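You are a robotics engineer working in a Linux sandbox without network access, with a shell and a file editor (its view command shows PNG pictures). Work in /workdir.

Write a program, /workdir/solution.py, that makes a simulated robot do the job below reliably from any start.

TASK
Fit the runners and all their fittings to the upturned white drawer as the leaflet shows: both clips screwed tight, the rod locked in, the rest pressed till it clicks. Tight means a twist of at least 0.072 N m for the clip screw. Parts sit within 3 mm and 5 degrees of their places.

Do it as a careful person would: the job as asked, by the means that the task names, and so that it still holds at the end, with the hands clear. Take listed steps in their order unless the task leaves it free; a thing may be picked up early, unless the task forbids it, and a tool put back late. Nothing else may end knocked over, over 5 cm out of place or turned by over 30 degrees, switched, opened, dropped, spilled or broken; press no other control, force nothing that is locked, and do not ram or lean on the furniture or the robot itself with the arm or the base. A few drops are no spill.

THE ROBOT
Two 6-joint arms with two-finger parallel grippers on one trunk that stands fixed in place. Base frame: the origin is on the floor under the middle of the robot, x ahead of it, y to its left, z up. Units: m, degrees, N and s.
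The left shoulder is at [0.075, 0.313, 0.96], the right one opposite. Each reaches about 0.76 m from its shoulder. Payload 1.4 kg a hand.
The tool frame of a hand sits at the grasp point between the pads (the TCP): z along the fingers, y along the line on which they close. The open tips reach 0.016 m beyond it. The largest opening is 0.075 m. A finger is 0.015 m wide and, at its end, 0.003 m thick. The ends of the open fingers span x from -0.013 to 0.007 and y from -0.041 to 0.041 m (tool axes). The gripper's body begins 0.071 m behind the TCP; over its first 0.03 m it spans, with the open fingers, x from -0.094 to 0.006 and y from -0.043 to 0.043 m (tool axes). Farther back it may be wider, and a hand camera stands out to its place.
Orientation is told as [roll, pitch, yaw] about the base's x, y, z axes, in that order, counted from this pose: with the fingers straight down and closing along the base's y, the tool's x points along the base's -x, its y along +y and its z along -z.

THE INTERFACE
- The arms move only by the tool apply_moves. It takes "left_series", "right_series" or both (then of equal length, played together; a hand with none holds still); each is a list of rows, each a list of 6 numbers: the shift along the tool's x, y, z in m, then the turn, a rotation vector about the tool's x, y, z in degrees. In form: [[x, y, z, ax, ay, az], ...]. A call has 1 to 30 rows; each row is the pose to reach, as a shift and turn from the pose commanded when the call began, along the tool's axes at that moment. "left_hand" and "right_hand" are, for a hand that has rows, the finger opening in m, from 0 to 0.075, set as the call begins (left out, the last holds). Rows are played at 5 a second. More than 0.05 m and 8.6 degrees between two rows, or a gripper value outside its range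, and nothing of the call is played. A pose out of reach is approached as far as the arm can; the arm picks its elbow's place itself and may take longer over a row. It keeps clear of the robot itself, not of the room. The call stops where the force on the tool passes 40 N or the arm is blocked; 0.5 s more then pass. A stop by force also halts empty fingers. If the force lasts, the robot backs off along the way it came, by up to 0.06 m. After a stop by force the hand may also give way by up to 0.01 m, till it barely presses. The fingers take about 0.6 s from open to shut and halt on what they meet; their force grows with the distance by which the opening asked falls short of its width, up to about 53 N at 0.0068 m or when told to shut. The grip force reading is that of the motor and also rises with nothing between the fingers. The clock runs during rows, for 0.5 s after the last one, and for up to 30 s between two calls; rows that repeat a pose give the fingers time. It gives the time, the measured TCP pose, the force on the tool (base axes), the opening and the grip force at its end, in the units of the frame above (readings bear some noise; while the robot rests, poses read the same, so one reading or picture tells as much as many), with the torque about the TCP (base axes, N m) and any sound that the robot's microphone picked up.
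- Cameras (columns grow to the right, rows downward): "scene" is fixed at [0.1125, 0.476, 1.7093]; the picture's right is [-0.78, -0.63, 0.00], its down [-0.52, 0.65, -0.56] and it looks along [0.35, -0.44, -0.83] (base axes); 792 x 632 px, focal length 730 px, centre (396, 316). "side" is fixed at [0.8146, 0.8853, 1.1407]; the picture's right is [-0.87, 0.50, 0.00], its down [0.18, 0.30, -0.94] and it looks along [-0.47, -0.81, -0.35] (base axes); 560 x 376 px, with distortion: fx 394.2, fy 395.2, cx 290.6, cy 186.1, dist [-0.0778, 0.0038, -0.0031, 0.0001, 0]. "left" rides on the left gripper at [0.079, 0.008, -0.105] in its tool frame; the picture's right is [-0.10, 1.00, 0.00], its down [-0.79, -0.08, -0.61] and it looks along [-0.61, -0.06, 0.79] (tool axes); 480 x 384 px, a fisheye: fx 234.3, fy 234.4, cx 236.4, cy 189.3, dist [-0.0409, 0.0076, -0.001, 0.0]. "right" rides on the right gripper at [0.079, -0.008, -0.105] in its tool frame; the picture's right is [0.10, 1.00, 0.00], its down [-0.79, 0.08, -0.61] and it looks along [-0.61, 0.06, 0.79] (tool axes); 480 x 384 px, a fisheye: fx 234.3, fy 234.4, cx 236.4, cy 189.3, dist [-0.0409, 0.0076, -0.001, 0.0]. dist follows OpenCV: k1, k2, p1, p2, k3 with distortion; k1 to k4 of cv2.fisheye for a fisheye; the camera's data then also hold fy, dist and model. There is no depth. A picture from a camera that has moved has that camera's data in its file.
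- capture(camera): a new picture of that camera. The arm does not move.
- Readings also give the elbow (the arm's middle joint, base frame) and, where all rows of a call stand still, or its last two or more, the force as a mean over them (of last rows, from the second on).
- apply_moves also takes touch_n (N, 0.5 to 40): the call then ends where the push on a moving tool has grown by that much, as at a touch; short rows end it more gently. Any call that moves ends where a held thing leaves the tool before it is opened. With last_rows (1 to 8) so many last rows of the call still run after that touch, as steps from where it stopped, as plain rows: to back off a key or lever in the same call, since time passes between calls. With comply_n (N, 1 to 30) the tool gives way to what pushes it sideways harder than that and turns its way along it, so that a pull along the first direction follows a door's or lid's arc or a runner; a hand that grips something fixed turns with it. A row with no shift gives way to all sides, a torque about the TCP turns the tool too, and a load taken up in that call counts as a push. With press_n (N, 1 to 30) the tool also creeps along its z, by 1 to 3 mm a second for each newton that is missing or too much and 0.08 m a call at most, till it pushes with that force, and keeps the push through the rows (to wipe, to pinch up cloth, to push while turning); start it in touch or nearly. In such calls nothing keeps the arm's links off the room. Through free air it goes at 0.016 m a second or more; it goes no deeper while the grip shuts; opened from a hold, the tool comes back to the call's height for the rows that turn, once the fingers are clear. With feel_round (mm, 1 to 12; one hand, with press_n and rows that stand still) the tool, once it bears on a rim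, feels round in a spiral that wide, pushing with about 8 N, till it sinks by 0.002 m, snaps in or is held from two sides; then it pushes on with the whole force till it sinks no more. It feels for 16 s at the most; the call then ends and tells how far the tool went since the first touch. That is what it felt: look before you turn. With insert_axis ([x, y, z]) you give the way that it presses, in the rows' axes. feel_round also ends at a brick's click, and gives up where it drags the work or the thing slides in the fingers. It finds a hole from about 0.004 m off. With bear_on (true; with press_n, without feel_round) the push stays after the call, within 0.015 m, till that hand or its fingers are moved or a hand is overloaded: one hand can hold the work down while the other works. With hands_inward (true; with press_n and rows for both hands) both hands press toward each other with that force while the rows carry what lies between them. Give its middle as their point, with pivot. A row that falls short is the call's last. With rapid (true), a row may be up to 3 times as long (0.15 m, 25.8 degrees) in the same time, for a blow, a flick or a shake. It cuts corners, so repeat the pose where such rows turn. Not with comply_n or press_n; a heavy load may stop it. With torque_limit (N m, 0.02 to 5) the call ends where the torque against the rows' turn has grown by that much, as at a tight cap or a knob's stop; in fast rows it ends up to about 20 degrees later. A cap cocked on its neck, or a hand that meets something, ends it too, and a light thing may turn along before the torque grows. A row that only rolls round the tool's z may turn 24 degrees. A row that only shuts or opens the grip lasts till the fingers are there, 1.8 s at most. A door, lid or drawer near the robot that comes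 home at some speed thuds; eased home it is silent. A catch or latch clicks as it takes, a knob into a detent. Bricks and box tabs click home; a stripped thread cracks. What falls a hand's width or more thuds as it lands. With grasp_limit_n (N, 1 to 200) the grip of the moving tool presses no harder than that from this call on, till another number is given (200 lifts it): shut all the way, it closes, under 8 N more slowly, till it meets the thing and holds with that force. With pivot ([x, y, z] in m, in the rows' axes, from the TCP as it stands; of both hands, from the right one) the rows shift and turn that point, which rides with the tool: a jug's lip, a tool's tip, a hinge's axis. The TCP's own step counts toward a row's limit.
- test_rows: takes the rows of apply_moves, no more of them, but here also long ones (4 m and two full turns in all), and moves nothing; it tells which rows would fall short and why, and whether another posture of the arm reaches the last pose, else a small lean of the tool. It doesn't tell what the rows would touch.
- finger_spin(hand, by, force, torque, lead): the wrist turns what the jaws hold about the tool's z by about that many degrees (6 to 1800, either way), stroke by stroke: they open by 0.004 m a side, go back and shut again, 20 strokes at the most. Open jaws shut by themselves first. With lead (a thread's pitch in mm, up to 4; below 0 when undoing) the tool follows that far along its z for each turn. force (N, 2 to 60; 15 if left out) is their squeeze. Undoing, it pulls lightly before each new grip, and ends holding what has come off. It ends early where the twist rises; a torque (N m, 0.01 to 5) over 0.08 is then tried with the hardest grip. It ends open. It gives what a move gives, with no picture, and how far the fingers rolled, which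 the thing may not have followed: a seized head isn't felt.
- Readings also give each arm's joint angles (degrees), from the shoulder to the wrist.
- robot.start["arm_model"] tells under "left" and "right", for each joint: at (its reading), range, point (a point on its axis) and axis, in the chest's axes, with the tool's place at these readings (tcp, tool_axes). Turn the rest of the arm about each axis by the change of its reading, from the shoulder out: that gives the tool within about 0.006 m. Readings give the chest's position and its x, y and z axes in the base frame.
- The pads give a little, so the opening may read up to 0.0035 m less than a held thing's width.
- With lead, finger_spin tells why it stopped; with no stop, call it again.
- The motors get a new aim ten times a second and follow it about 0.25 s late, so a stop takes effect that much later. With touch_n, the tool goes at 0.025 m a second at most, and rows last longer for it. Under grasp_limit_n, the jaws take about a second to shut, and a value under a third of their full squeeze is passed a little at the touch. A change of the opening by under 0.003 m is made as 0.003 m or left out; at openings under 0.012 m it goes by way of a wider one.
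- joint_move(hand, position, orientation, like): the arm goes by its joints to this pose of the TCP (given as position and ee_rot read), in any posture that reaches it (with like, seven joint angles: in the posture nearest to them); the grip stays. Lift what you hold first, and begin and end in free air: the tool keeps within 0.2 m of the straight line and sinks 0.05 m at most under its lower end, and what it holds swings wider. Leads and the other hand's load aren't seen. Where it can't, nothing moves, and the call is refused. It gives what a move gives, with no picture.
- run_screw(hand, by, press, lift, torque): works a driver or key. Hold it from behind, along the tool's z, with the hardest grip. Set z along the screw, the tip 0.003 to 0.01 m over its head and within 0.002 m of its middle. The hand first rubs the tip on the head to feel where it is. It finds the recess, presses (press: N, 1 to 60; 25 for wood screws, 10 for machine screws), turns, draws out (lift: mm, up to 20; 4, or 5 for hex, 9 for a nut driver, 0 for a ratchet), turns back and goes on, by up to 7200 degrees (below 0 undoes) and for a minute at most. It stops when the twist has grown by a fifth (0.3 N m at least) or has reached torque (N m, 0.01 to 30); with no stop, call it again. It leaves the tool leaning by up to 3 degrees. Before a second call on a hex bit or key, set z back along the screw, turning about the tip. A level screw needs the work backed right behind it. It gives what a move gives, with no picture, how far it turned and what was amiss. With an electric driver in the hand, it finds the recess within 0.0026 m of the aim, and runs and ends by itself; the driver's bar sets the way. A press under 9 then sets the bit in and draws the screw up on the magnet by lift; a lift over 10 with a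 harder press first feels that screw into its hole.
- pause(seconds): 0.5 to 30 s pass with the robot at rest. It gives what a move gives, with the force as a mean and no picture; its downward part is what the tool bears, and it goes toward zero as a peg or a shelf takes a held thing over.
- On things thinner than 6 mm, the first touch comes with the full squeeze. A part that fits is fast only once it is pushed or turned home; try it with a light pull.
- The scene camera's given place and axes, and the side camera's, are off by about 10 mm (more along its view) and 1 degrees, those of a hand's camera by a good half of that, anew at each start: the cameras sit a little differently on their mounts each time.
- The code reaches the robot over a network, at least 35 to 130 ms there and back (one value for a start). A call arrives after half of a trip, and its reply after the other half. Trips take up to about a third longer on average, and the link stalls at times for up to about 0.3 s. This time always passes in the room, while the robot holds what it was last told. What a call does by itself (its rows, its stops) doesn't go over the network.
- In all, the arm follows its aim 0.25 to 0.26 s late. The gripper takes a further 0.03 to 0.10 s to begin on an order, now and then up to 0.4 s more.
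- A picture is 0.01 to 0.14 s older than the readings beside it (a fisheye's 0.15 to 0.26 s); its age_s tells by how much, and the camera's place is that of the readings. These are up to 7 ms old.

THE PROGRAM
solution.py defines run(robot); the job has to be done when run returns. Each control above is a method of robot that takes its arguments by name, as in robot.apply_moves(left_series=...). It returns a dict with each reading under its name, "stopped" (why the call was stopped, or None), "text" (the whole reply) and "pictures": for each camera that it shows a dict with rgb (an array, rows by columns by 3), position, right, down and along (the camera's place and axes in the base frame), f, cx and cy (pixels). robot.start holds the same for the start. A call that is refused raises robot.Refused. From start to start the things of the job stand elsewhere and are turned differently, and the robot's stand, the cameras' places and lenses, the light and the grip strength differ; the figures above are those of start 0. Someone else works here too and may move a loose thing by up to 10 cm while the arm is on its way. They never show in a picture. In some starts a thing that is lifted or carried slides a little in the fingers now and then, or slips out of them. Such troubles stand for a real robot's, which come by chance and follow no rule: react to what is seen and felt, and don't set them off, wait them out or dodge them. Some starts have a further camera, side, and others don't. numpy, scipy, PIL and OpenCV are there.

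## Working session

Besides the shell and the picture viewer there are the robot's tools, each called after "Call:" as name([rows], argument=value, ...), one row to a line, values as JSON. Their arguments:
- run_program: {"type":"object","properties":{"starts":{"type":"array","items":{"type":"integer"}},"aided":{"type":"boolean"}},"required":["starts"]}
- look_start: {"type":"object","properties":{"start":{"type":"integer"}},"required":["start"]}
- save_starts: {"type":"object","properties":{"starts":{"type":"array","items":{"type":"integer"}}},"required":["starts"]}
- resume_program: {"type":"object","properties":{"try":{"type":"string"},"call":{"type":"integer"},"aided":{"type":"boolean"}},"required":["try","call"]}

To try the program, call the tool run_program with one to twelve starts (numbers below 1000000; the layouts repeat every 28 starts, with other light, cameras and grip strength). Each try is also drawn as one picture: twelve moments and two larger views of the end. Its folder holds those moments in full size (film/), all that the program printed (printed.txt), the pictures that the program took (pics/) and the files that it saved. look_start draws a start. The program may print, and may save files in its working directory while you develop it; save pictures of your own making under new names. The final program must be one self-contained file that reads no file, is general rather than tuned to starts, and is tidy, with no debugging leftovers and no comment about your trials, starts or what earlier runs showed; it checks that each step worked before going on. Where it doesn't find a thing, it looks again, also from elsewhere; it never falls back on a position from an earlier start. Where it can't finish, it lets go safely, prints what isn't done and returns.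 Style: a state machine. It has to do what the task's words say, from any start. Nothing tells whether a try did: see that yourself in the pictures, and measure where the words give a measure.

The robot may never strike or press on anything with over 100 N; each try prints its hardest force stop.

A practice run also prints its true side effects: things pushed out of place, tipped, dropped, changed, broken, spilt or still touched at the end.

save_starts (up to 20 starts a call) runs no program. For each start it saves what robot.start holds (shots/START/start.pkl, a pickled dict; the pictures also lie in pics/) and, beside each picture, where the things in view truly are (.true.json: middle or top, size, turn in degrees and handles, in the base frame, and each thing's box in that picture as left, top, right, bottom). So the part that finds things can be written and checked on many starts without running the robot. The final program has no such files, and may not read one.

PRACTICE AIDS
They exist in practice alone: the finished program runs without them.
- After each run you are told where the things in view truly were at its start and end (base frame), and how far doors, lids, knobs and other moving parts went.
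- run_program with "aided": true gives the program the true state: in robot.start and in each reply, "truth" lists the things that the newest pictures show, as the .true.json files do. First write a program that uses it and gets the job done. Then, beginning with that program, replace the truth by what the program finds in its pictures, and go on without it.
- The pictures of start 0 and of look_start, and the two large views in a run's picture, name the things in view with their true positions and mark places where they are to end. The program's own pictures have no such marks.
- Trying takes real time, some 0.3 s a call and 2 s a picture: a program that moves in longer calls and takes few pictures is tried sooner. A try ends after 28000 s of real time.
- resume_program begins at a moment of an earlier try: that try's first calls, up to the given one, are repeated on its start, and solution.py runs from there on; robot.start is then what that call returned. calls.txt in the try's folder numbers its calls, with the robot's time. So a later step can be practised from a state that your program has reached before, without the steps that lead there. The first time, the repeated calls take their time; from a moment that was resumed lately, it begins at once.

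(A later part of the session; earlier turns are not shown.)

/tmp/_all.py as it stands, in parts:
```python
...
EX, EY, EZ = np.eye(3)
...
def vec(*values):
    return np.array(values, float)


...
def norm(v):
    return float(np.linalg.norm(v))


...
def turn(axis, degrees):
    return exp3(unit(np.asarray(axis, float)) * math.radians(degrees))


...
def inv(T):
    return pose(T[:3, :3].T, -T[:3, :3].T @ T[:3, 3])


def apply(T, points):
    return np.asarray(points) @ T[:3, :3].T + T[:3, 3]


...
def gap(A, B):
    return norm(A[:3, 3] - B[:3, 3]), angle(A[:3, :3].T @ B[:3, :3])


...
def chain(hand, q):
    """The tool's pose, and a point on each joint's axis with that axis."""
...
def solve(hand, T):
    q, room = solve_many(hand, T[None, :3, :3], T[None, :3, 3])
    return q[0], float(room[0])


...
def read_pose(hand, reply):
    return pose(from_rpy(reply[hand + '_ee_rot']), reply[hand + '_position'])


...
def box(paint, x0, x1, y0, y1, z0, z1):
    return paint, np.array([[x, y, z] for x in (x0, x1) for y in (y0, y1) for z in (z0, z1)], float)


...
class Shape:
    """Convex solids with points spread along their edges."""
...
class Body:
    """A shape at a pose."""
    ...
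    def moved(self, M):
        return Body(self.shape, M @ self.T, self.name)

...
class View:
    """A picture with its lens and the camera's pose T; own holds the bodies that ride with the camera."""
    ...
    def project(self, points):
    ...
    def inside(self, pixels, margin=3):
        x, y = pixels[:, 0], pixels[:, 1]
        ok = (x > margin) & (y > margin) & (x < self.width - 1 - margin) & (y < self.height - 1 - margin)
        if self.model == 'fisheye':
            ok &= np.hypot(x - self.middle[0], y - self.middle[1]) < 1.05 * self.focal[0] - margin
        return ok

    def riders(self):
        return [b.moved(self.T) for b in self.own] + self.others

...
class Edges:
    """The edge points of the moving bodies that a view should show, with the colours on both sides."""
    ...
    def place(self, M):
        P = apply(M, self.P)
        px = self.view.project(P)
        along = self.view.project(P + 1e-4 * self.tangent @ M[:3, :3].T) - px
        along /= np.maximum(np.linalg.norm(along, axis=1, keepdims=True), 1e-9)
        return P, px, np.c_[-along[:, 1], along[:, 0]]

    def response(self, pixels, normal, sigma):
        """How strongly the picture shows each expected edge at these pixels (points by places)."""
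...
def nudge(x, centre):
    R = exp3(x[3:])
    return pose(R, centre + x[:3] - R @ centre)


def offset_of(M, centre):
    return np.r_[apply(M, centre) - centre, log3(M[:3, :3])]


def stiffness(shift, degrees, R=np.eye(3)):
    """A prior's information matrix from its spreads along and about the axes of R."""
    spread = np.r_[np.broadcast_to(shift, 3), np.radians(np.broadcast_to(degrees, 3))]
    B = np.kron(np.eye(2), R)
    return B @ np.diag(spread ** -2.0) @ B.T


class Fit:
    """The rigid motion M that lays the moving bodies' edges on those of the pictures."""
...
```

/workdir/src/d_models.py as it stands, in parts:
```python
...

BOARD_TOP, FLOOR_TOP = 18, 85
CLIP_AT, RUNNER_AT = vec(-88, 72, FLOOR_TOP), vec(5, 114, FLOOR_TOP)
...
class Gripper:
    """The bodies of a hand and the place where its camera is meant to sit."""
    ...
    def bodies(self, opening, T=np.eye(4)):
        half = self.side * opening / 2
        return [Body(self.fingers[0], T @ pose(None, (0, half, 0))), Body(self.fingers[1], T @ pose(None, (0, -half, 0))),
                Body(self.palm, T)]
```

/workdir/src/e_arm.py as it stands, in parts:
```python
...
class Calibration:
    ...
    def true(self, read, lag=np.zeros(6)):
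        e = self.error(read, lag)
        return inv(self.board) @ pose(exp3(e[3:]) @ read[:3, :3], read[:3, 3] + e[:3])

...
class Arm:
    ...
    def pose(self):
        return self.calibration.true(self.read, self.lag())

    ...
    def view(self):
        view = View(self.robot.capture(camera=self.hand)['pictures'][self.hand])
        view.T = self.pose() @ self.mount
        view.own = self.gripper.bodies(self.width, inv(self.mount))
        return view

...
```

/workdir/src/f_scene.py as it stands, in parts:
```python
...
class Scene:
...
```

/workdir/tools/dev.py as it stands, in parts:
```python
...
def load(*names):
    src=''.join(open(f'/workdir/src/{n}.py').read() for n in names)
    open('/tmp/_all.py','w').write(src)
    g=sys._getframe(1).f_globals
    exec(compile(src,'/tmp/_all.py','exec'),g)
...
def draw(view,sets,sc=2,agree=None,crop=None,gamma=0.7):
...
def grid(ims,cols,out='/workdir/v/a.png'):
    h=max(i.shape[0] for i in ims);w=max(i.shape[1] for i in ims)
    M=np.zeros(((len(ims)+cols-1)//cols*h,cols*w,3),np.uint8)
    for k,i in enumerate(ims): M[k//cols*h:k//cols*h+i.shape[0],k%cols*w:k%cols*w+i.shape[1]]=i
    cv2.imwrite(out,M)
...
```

View /workdir/v/a.png

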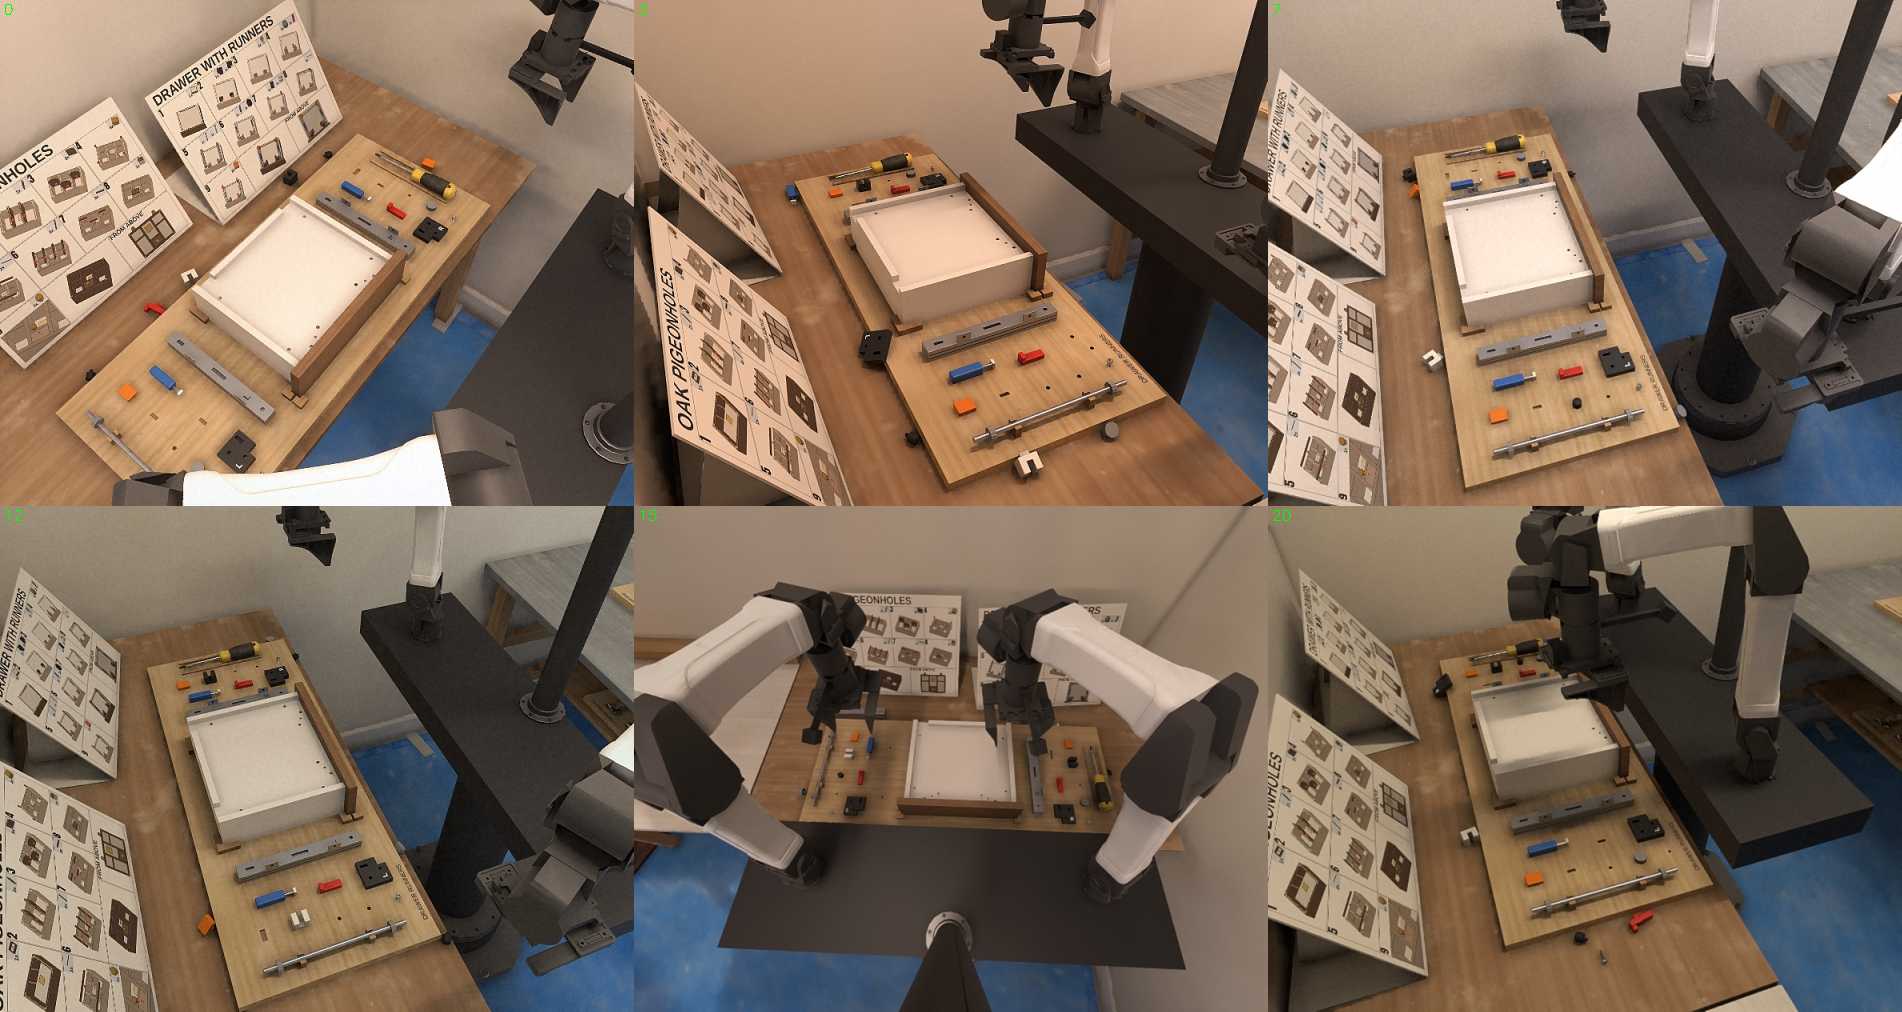

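```bash
cd /workdir && export OMP_NUM_THREADS=1 && cat > tools/loose.py <<'E'
import sys;sys.path.insert(0,'/workdir/tools');from dev import *
load('a_base','b_shapes','c_vision','d_models','e_arm','f_scene')
NAMES={'clip':'locking clip','screw':'clip screw','wheel':'height wheel','lever':'release lever','runner':'runner','damper':'soft close damper','buffer':'end buffer','bearing':'rod bearing','rod':'pinion rod','lock':'rod lock'}
def things(s):
    L=[]
    for f in glob.glob(f'/workdir/shots/{s}/pics/*.true.json'):
        for t in json.load(open(f))['things']:
            if not any(t['name']==u['name'] and norm(vec(*t['centre'])-u['centre'])<0.003 for u in L): L.append(t)
    return L
def loose(s):
    L=things(s);r=[t for t in L if t['name']=='right runner'][0]['centre'];c=vec(r[0],r[1]+0.212,0.72);out=[]
    for t in L:
        k=[k for k,n in NAMES.items() if n in t['name']]
        if not k: continue
        p=(vec(*t['centre'])-c)*1e3
        if abs(p[0])>170 or abs(p[1])>425: out.append((k[0],p,t))
    return c,out
if __name__=='__main__':
    for s in range(28):
        c,L=loose(s)
        print(s,(c[:2]*1e3).round().astype(int),' '.join(f"{k}({p[0]:.0f},{p[1]:.0f},t{t['tilt']})" for k,p,t in L))
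E
python tools/loose.py; python - <<'E'
import json
print([ (t['name'],t['centre'],t.get('size')) for t in json.load(open('/workdir/shots/0/pics/000_side.true.json'))['things']][:16])
E
```

```text
0 [503  55] lever(197,185,t90) buffer(188,348,t91) bearing(198,95,t90) buffer(193,-338,t91)
1 [503 -65] lever(189,196,t90) wheel(50,446,t90) buffer(-187,274,t91) lever(184,-308,t90) buffer(187,-152,t91)
2 [453 -15] lever(-23,452,t90) buffer(-107,447,t91) bearing(76,451,t90) lock(198,344,t0) wheel(8,-453,t90) buffer(186,-95,t91)
3 [ 503 -115] clip(181,160,t36) wheel(-67,439,t38) buffer(189,337,t91) bearing(67,442,t113) buffer(-89,-445,t180) damper(189,-389,t90)
4 [ 353 -115] buffer(65,444,t91) bearing(191,232,t90) buffer(-146,-445,t145)
5 [453  35] wheel(216,375,t180) buffer(-79,444,t91) damper(192,298,t90) wheel(-184,-367,t42) buffer(187,-383,t91)
6 [503 -15] buffer(-136,441,t91) bearing(-190,409,t90) wheel(188,-174,t0) buffer(207,-308,t91)
7 [553 -65] wheel(-185,402,t38) bearing(195,182,t90) buffer(-186,-264,t91)
8 [553 -15] wheel(-50,442,t38) buffer(26,444,t50) lock(192,259,t25) wheel(-185,-362,t38) buffer(-129,-443,t91)
9 [353  35] lever(197,256,t167) wheel(-165,440,t38) buffer(185,290,t91) wheel(-75,-438,t60) buffer(-53,-447,t91)
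10 [453 -65] lock(43,444,t8) wheel(-188,-144,t90) buffer(-65,-445,t91)
11 [453  85] wheel(204,358,t180) buffer(-190,201,t91) bearing(-106,442,t113) lock(183,211,t51) buffer(192,-377,t180)
12 [ 503 -115] wheel(-183,246,t48) buffer(-184,435,t91) lock(189,276,t43) wheel(-145,-443,t0) buffer(-187,-362,t91)
13 [503 -65] damper(189,73,t90) bearing(-13,442,t113) lock(195,333,t0) lever(-78,-446,t90)
14 [353  85] screw(-185,330,t82) lever(189,285,t90) wheel(-183,383,t53) buffer(-47,461,t91) buffer(186,-278,t91)
15 [353 -15] wheel(-75,446,t90) runner(208,367,t90) buffer(21,-442,t91)
16 [ 403 -115] wheel(-143,443,t90) buffer(32,457,t91) wheel(216,-275,t180) buffer(-193,-359,t91)
17 [ 453 -115] buffer(-165,446,t180) lever(189,-281,t167) wheel(199,-181,t90) buffer(-187,-360,t91)
18 [503  35] wheel(-158,472,t180) buffer(189,389,t91) damper(191,306,t90) lever(196,-367,t90) wheel(10,-439,t46)
19 [453  85] buffer(-25,443,t91) bearing(-66,450,t90) lock(190,363,t0) buffer(24,-443,t91)
20 [353 -15] clip(181,-305,t34) screw(39,486,t82) lever(-39,448,t90) buffer(61,448,t91) bearing(193,192,t90)
21 [553 -65] wheel(-157,438,t59) buffer(186,193,t91) bearing(-19,449,t90) lever(-137,-440,t90) wheel(-184,-385,t90)
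22 [403 -65] wheel(35,445,t90) buffer(-187,322,t91) bearing(194,66,t90) wheel(-185,-267,t38) buffer(-187,-307,t91)
23 [503  35] lever(192,327,t90) buffer(-30,444,t91) wheel(185,-243,t38) buffer(-188,-115,t91)
24 [503  35] buffer(-75,458,t91) bearing(61,455,t90) lever(-191,-352,t90) buffer(-187,-386,t145) damper(193,-243,t90)
25 [453  35] buffer(-78,441,t91) bearing(86,452,t90) wheel(-184,-332,t44)
26 [503  35] wheel(-89,438,t47) buffer(193,312,t91) bearing(45,449,t90) wheel(-183,-371,t48) buffer(206,-279,t91)
27 [403  35] bearing(-163,445,t90) lever(-16,-441,t90) wheel(190,-220,t90) buffer(-190,-257,t91)
[('left locking clip', [0.388, 0.34, 0.741], [0.052, 0.052, 0.018]), ('right locking clip', [0.388, -0.23, 0.741], [0.052, 0.052, 0.018]), ('pinion rod', [0.503, 0.451, 0.756], [0.248, 0.02, 0.02]), ('clip screw', [0.368, 0.4, 0.739], [0.009, 0.009, 0.022]), ('release lever', [0.7, 0.24, 0.727], [0.014, 0.042, 0.025]), ('height wheel', [0.423, 0.4, 0.739], [0.022, 0.022, 0.017]), ('left runner', [0.503, 0.267, 0.754], [0.026, 0.234, 0.044]), ('end buffer', [0.691, 0.403, 0.728], [0.016, 0.016, 0.021]), ('soft close damper', [0.568, 0.33, 0.743], [0.016, 0.073, 0.022]), ('white rod bearing', [0.701, 0.15, 0.731], [0.022, 0.028, 0.028]), ('rod lock', [0.608, 0.385, 0.74], [0.022, 0.028, 0.014]), ('clip screw', [0.368, -0.29, 0.739], [0.009, 0.009, 0.022]), ('release lever', [0.472, -0.23, 0.743], [0.014, 0.042, 0.025]), ('height wheel', [0.423, -0.29, 0.739], [0.022, 0.022, 0.017]), ('right runner', [0.503, -0.157, 0.754], [0.026, 0.234, 0.044]), ('end buffer', [0.696, -0.283, 0.728], [0.016, 0.016, 0.021])]
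```

```bash
cd /workdir && export OMP_NUM_THREADS=1 && cat > tools/o2.py <<'E'
import sys;sys.path.insert(0,'/workdir/tools');from dev import *
load('a_base','b_shapes','c_vision','d_models','e_arm','f_scene')
ims=[]
for s,cam,h in((3,'scene','right'),(15,'scene','left'),(20,'scene','left'),(0,'side','left'),(4,'side','left'),(9,'side','left')):
    r=pickle.load(open(f'shots/{s}/start.pkl','rb'))
    if cam not in r['pictures']: continue
    v=View(r['pictures'][cam]);T=read_pose(h,r);g=Gripper(h)
    B=g.bodies(0.075,T@pose(None,(0,0,0.004)))
    B.append(Body(Shape([box('hand',64,94,-7,23,-120,-90)],3),T@pose(None,(0,0,0.004))))
    _,P,_=chain(h,solve(h,T)[0])
    px=np.vstack([v.project(apply(b.T,b.shape.points[b.shape.crease])) for b in B]+[v.project(P[i]+(P[i+1]-P[i])*t) for i in range(4) for t in np.linspace(0,1,12)])
    ims.append(draw(v,[px],2.4,crop=(*v.project(apply(T,vec(0,0,-0.12)))[0],260),gamma=0.45))
grid(ims,3)
E
python tools/o2.py
```

```text
(no output)
```

View /workdir/v/a.png

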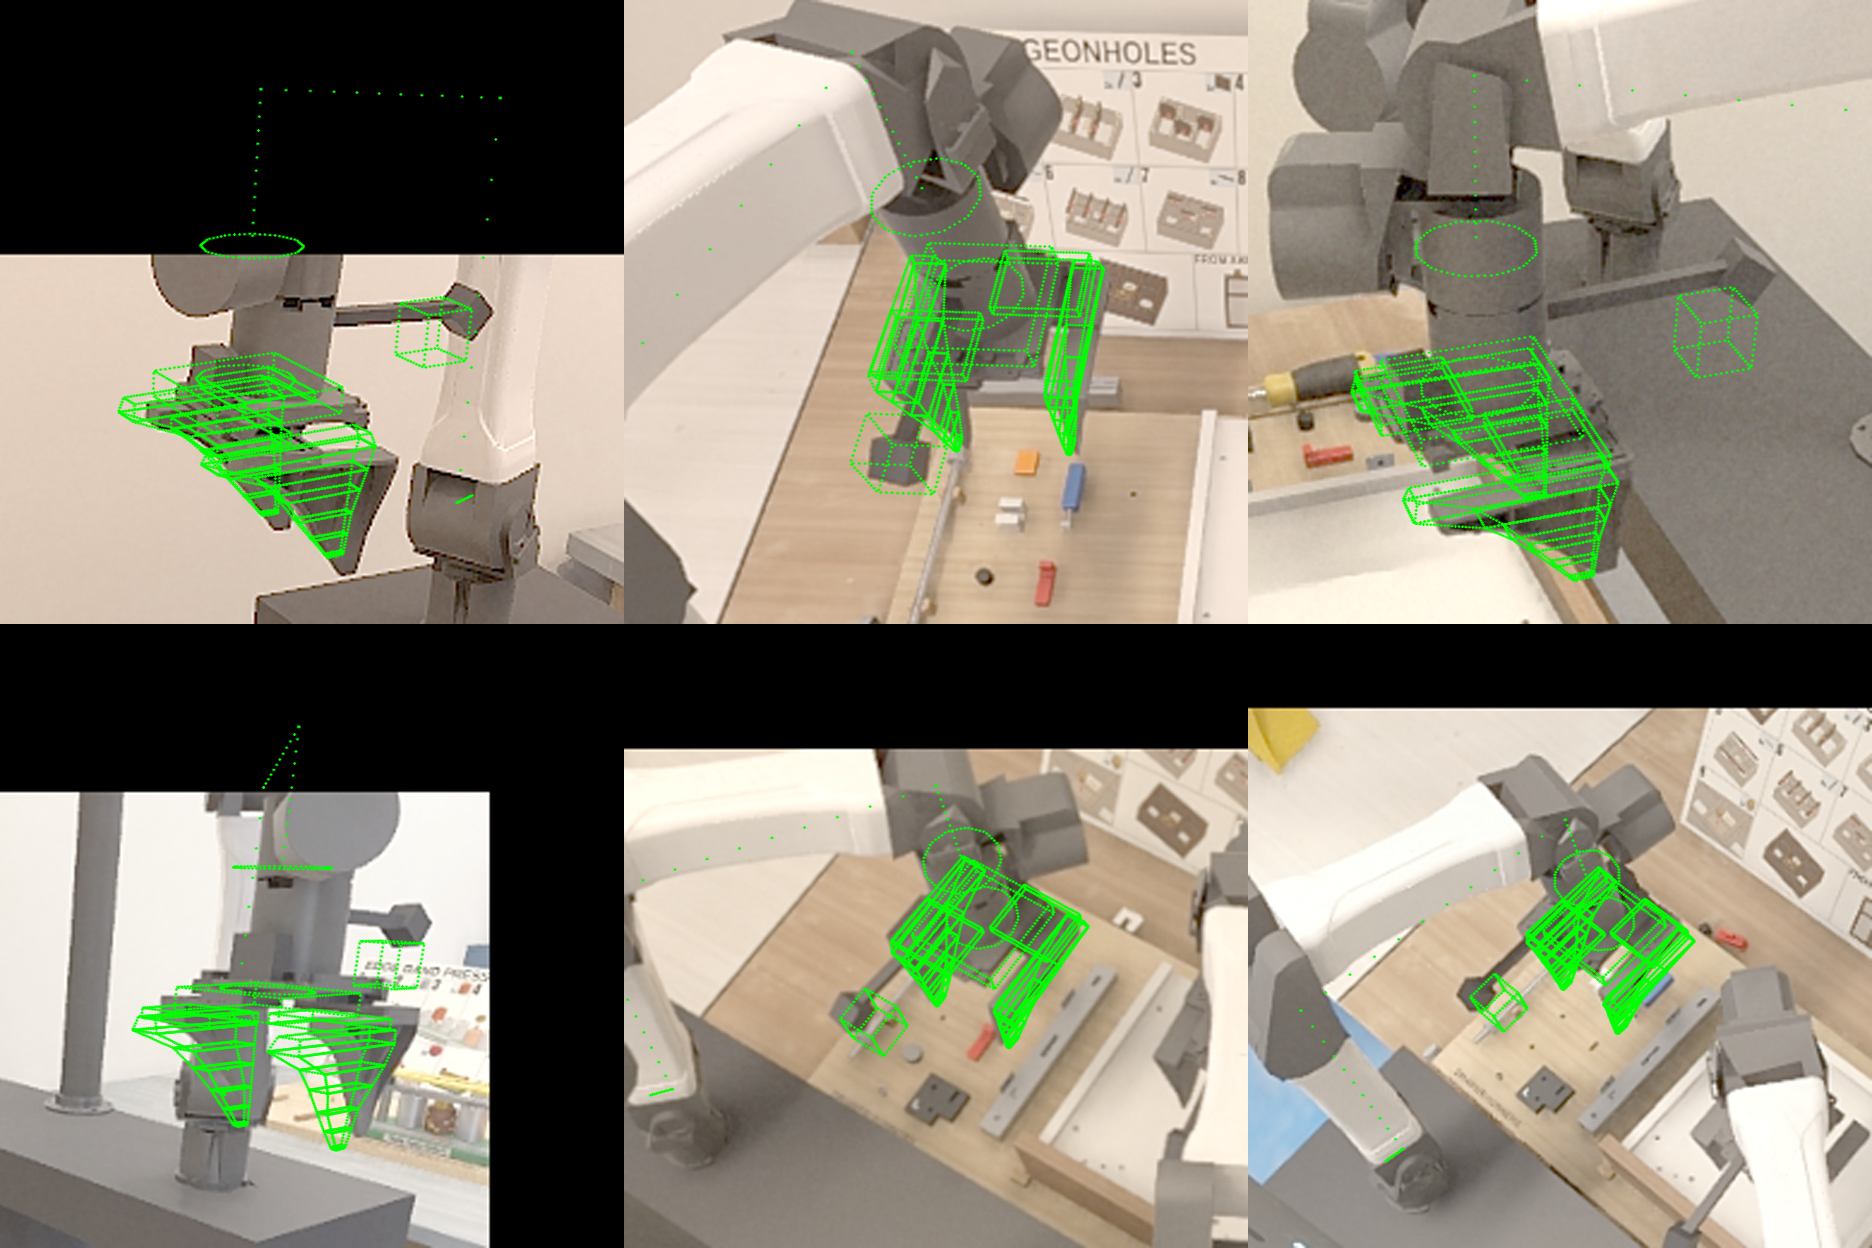

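```bash
cd /workdir && export OMP_NUM_THREADS=1 && cat >> src/f_scene.py <<'E'


def find_board(view, scene):
    """The board's pose in the base frame from a view that is placed in that frame, or None."""
    bodies, eye = [scene.board, scene.drawer], view.T[:3, 3]
    middle = pose(None, (0.45, 0, TABLE_HEIGHT))
    edges = Edges(view, [b.moved(middle) for b in bodies], [scene.table.moved(middle)] + view.riders(), 150)
    if len(edges) < 20:
        return None
    reach = np.arange(-0.24, 0.241, 0.008)
    shifts = np.array([[x, y, 0] for x in reach for y in reach])
    places, totals = [], []
    for yaw in range(-18, 19, 3):
        P, _, normal = edges.place(nudge(np.r_[0, 0, 0, 0, 0, math.radians(yaw)], middle[:3, 3]))
        pixels = view.project((P[:, None] + shifts).reshape(-1, 3))
        pure = edges.response(pixels.reshape(len(P), -1, 2), normal, 2.5)[1] * view.inside(pixels).reshape(len(P), -1)
        totals.append(edges.weight @ (pure ** 2 / (pure ** 2 + 2.0 ** 2)))
        places += [pose(turn(EZ, yaw), middle[:3, 3] + shift) for shift in shifts]
    found = []
    for i in np.argsort(-np.concatenate(totals))[:200]:
        if len(found) < 4 and all(gap(places[i], T)[0] > 0.025 for _, T, _ in found):
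            fit = Fit([view], [b.moved(places[i]) for b in bodies], [], places[i][:3, 3], stiffness(0.02, 2), None, (10, 8, 6, 4, 2.5, 1.5))
            found.append((fit.score * (fit.count > 150), places[i], fit.M @ places[i]))
    score, _, T = max(found, key=lambda f: f[0])
    view.score, view.seen = score, T
    if score < 0.35:
        return None
    ray = T[:3, 3] - eye
    return pose(turn(EZ, math.degrees(math.atan2(T[1, 0], T[0, 0]))), eye + ray * (TABLE_HEIGHT - eye[2]) / ray[2])
E
sed -i 's/^BOARD_TOP, FLOOR_TOP = 18, 85/TABLE_HEIGHT = 0.72\nBOARD_TOP, FLOOR_TOP = 18, 85/' src/d_models.py
cat > tools/t_board.py <<'E'
import sys;sys.path.insert(0,'/workdir/tools');from dev import *
load('a_base','b_shapes','c_vision','d_models','e_arm','f_scene')
import loose as LO
sc=Scene();out={}
for s in range(30):
    r=pickle.load(open(f'shots/{s}/start.pkl','rb'));c=LO.loose(s%28)[0];line=f'{s} '
    for cam in('scene','side','left'):
        if cam not in r['pictures']: continue
        v=View(r['pictures'][cam]);t=time.time();T=find_board(v,sc)
        line+=f'| {cam} {getattr(v,"score",0):.2f} '+('-' if T is None else f'{((T[:3,3]-c)[:2]*1e3).round()} {math.degrees(math.atan2(T[1,0],T[0,0])):.1f}')+f' {time.time()-t:.1f}s '
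        if T is not None: out[s,cam]=inv(v.seen)@v.T
    print(line)
pickle.dump(out,open('v/cams.pkl','wb'))
E
python tools/t_board.py
```

```text
0 | scene 0.67 [-13.   8.] 0.1 1.9s | side 0.73 [ -8. -18.] 0.2 1.5s | left 0.66 [-50. -38.] -4.6 1.6s 
1 | scene 0.70 [17. 11.] 0.8 1.7s | side 0.76 [ 10. -12.] -0.3 1.4s | left 0.52 [-2. 26.] -0.9 1.6s 
2 | scene 0.73 [-5. -9.] 0.2 1.5s | side 0.80 [-7. -3.] -0.2 1.3s | left 0.49 [-24.   4.] 0.2 1.6s 
3 | scene 0.74 [ 3. 16.] 0.1 1.8s | side 0.56 [-2. -7.] -0.2 1.6s | left 0.52 [36. 28.] 3.7 1.5s 
4 | scene 0.55 [-29.  31.] -1.0 1.6s | side 0.37 [1. 7.] 0.1 1.7s | left 0.67 [ 5. -8.] 1.2 1.6s 
5 | scene 0.73 [-1. -5.] 0.0 1.6s | side 0.64 [-5. -8.] 0.5 1.3s | left 0.53 [ 29. -13.] 2.1 1.7s 
6 | scene 0.78 [ 0. 25.] -0.3 1.7s | side 0.52 [ 5. 14.] 0.5 1.7s | left 0.61 [-1. -8.] -0.1 1.6s 
7 | scene 0.80 [24. -5.] 1.3 1.7s | side 0.53 [ 1. -4.] -0.3 1.6s | left 0.34 - 1.6s 
8 | scene 0.76 [-30.   1.] -0.8 1.5s | side 0.78 [13.  4.] 0.1 1.2s | left 0.54 [19. 10.] 1.4 1.7s 
9 | scene 0.65 [13.  3.] 0.9 1.5s | side 0.59 [ 6. 11.] 0.2 1.3s | left 0.64 [-12.  15.] -0.7 1.5s 
10 | scene 0.71 [-18.  26.] -0.2 1.6s | side 0.68 [ -0. -17.] -0.4 1.4s | left 0.58 [-16.  10.] -0.3 1.6s 
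11 | scene 0.75 [  4. -27.] 0.2 1.6s | side 0.68 [-7.  9.] -0.1 1.6s | left 0.34 - 1.5s 
12 | scene 0.80 [ 7. 24.] -0.5 1.6s | side 0.82 [-17.   6.] -0.4 1.3s | left 0.53 [-28.  15.] -1.4 1.8s 
13 | scene 0.58 [-15.   3.] 0.1 1.9s | side 0.71 [ 2. 21.] 0.0 1.7s | left 0.36 [-35.  19.] -2.6 1.6s 
14 | scene 0.42 [ 30. -27.] 0.2 1.9s | side 0.60 [-11.  12.] 0.3 1.5s | left 0.66 [ 9. -5.] 1.2 1.6s 
15 | scene 0.53 [-0.  2.] -0.3 1.7s | side 0.69 [ 6. -9.] -0.2 1.4s | left 0.64 [-16. -11.] -0.1 1.5s 
16 | scene 0.59 [-15.   9.] -0.1 1.8s | side 0.69 [-9.  3.] -0.9 1.6s | left 0.66 [-12.  29.] 1.8 1.7s 
17 | scene 0.70 [ 2. -1.] -0.8 1.7s | side 0.64 [-9.  0.] -0.0 1.4s | left 0.63 [-4. 21.] 0.7 1.6s 
18 | scene 0.76 [21. 14.] 0.4 1.8s | side 0.45 [  1. -14.] -0.2 1.7s | left 0.54 [-6.  7.] -0.3 1.7s 
19 | scene 0.72 [14. 13.] -0.1 1.6s | side 0.38 [ 5. -5.] 1.3 1.8s | left 0.63 [-4. -0.] 1.1 1.6s 
20 | scene 0.64 [-13.  -6.] -0.1 1.6s | side 0.48 [12.  1.] -0.3 1.6s | left 0.67 [ 8. -5.] -3.1 1.7s 
21 | scene 0.74 [-11.  -7.] 0.4 1.9s | side 0.69 [-2. -7.] -0.1 1.6s | left 0.50 [ -8. -13.] 0.1 1.7s 
22 | scene 0.71 [-26. -28.] 0.4 1.8s | side 0.66 [-2. -7.] -0.2 1.6s | left 0.62 [ 3. -1.] 4.2 1.6s 
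23 | scene 0.74 [-11. -34.] -0.8 1.8s | side 0.70 [-6.  7.] 1.1 1.4s | left 0.60 [ 16. -35.] 0.3 1.6s 
24 | scene 0.75 [-27.  32.] -1.1 1.6s | side 0.66 [-6.  3.] 0.6 1.5s | left 0.54 [1. 3.] 0.1 1.8s 
25 | scene 0.74 [10. -9.] 0.3 1.7s | side 0.55 [  5. -14.] 0.1 1.5s | left 0.43 [ 17. -34.] 1.3 1.7s 
26 | scene 0.77 [15. -8.] 0.0 1.9s | side 0.68 [-11.  -2.] -0.2 1.4s | left 0.57 [-26.  36.] -1.0 1.7s 
27 | scene 0.73 [11. -3.] 0.5 1.6s | side 0.71 [-8.  0.] -0.2 1.6s | left 0.63 [ 24. -10.] 2.2 1.5s 
28 | scene 0.72 [ 2. 22.] -0.4 1.6s | side 0.66 [13. -1.] -0.5 1.4s | left 0.56 [-56. -36.] -4.8 1.7s 
29 | scene 0.74 [  6. -25.] 0.2 1.6s | side 0.70 [ 8. -8.] 0.4 1.5s | left 0.53 [-5. 36.] -1.4 1.6s 
```

```bash
cd /workdir && export OMP_NUM_THREADS=1 && cat > tools/t_leaf.py <<'E'
import sys;sys.path.insert(0,'/workdir/tools');from dev import *
load('a_base','b_shapes','c_vision','d_models','e_arm','f_scene')
cams=pickle.load(open('v/cams.pkl','rb'))
def plate(x,y0,y1,L=305): return ('paper',np.array([[x+d+l*0.5,y,l*0.866] for d in(0,2) for y in(y0,y1) for l in(0,L)],float))
P=[Body(Shape([plate(232,-450,-25)],6),np.eye(4)),Body(Shape([plate(280,0,425)],6),np.eye(4))]
ims=[]
for s in (0,3,4,7,9,12,15,16,20,21):
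    r=pickle.load(open(f'shots/{s}/start.pkl','rb'));V=[]
    for cam in('scene','side'):
        if (s,cam) in cams: v=View(r['pictures'][cam]);v.T=cams[s,cam];V.append(v)
    o=[]
    for b in P:
        F=Fit(V,[b],[],apply(b.T,b.shape.V[0]),stiffness((0.02,0.02,0.002),(0.1,2,2)),None,(14,12,10,8,6,4,2,1.5));o.append((round(F.score,2),(offset_of(F.M,b.shape.V[0])*[1e3,1e3,1e3,57,57,57]).round(1)))
    print(s,*o[0],*o[1])
    if s in(0,7,15,16):
        W=[np.c_[np.linspace(-0.8,0.6,60),np.full(60,y),np.full(60,z)] for y,z in((-0.605,0),(-0.65,-0.72),(-0.7,-0.72),(-0.75,-0.72),(-0.8,-0.72))]
        ims.append(draw(V[0],[V[0].project(np.vstack([b.shape.points for b in P]+W))],1.15))
grid(ims,2)
E
python tools/t_leaf.py
```

```text
0 0.71 [ 15.4 -17.1  -1.4  -0.   -0.6   1.2] 0.79 [12.3 -4.9  4.1  0.  -0.6  0.1]
3 0.23 [-6.6  9.2 -1.4 -0.   0.7 -0.2] 0.39 [14.5 11.7 -0.   0.  -1.4  1.2]
4 0.69 [23.1 -4.2  0.3  0.  -0.4  4.8] 0.45 [23.  -8.1 -3.3 -0.  -0.6  1.5]
7 0.32 [  1.2 -12.6 -10.4  -0.1   0.7  -0.8] 0.48 [12.7 -2.6  2.7  0.1  2.2  0. ]
9 0.32 [40.1  9.9  4.4  0.  -3.9  4.7] 0.86 [11.9 14.5  1.6  0.  -0.5 -0.1]
12 0.21 [18.6  9.2  1.   0.  -3.4  3.4] 0.82 [12.8 11.3  1.1  0.  -0.1 -0. ]
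15 0.61 [ 51.2 -23.1  -1.5  -0.   -1.5   5.4] 0.53 [12.9 12.9 -0.5  0.1 -1.   0.9]
16 0.67 [ 7.6  1.8 -3.8 -0.  -1.9 -0.8] 0.47 [15.9  7.6 -1.5 -0.1 -0.5  0.7]
20 0.22 [18.2  4.7 -1.5 -0.   0.4  3.7] 0.65 [12.2 13.8  3.6  0.1 -1.6 -0. ]
21 0.21 [-20.4  11.    0.9   0.    5.    1.1] 0.53 [12.  -1.1  3.9  0.  -2.9 -0. ]
```

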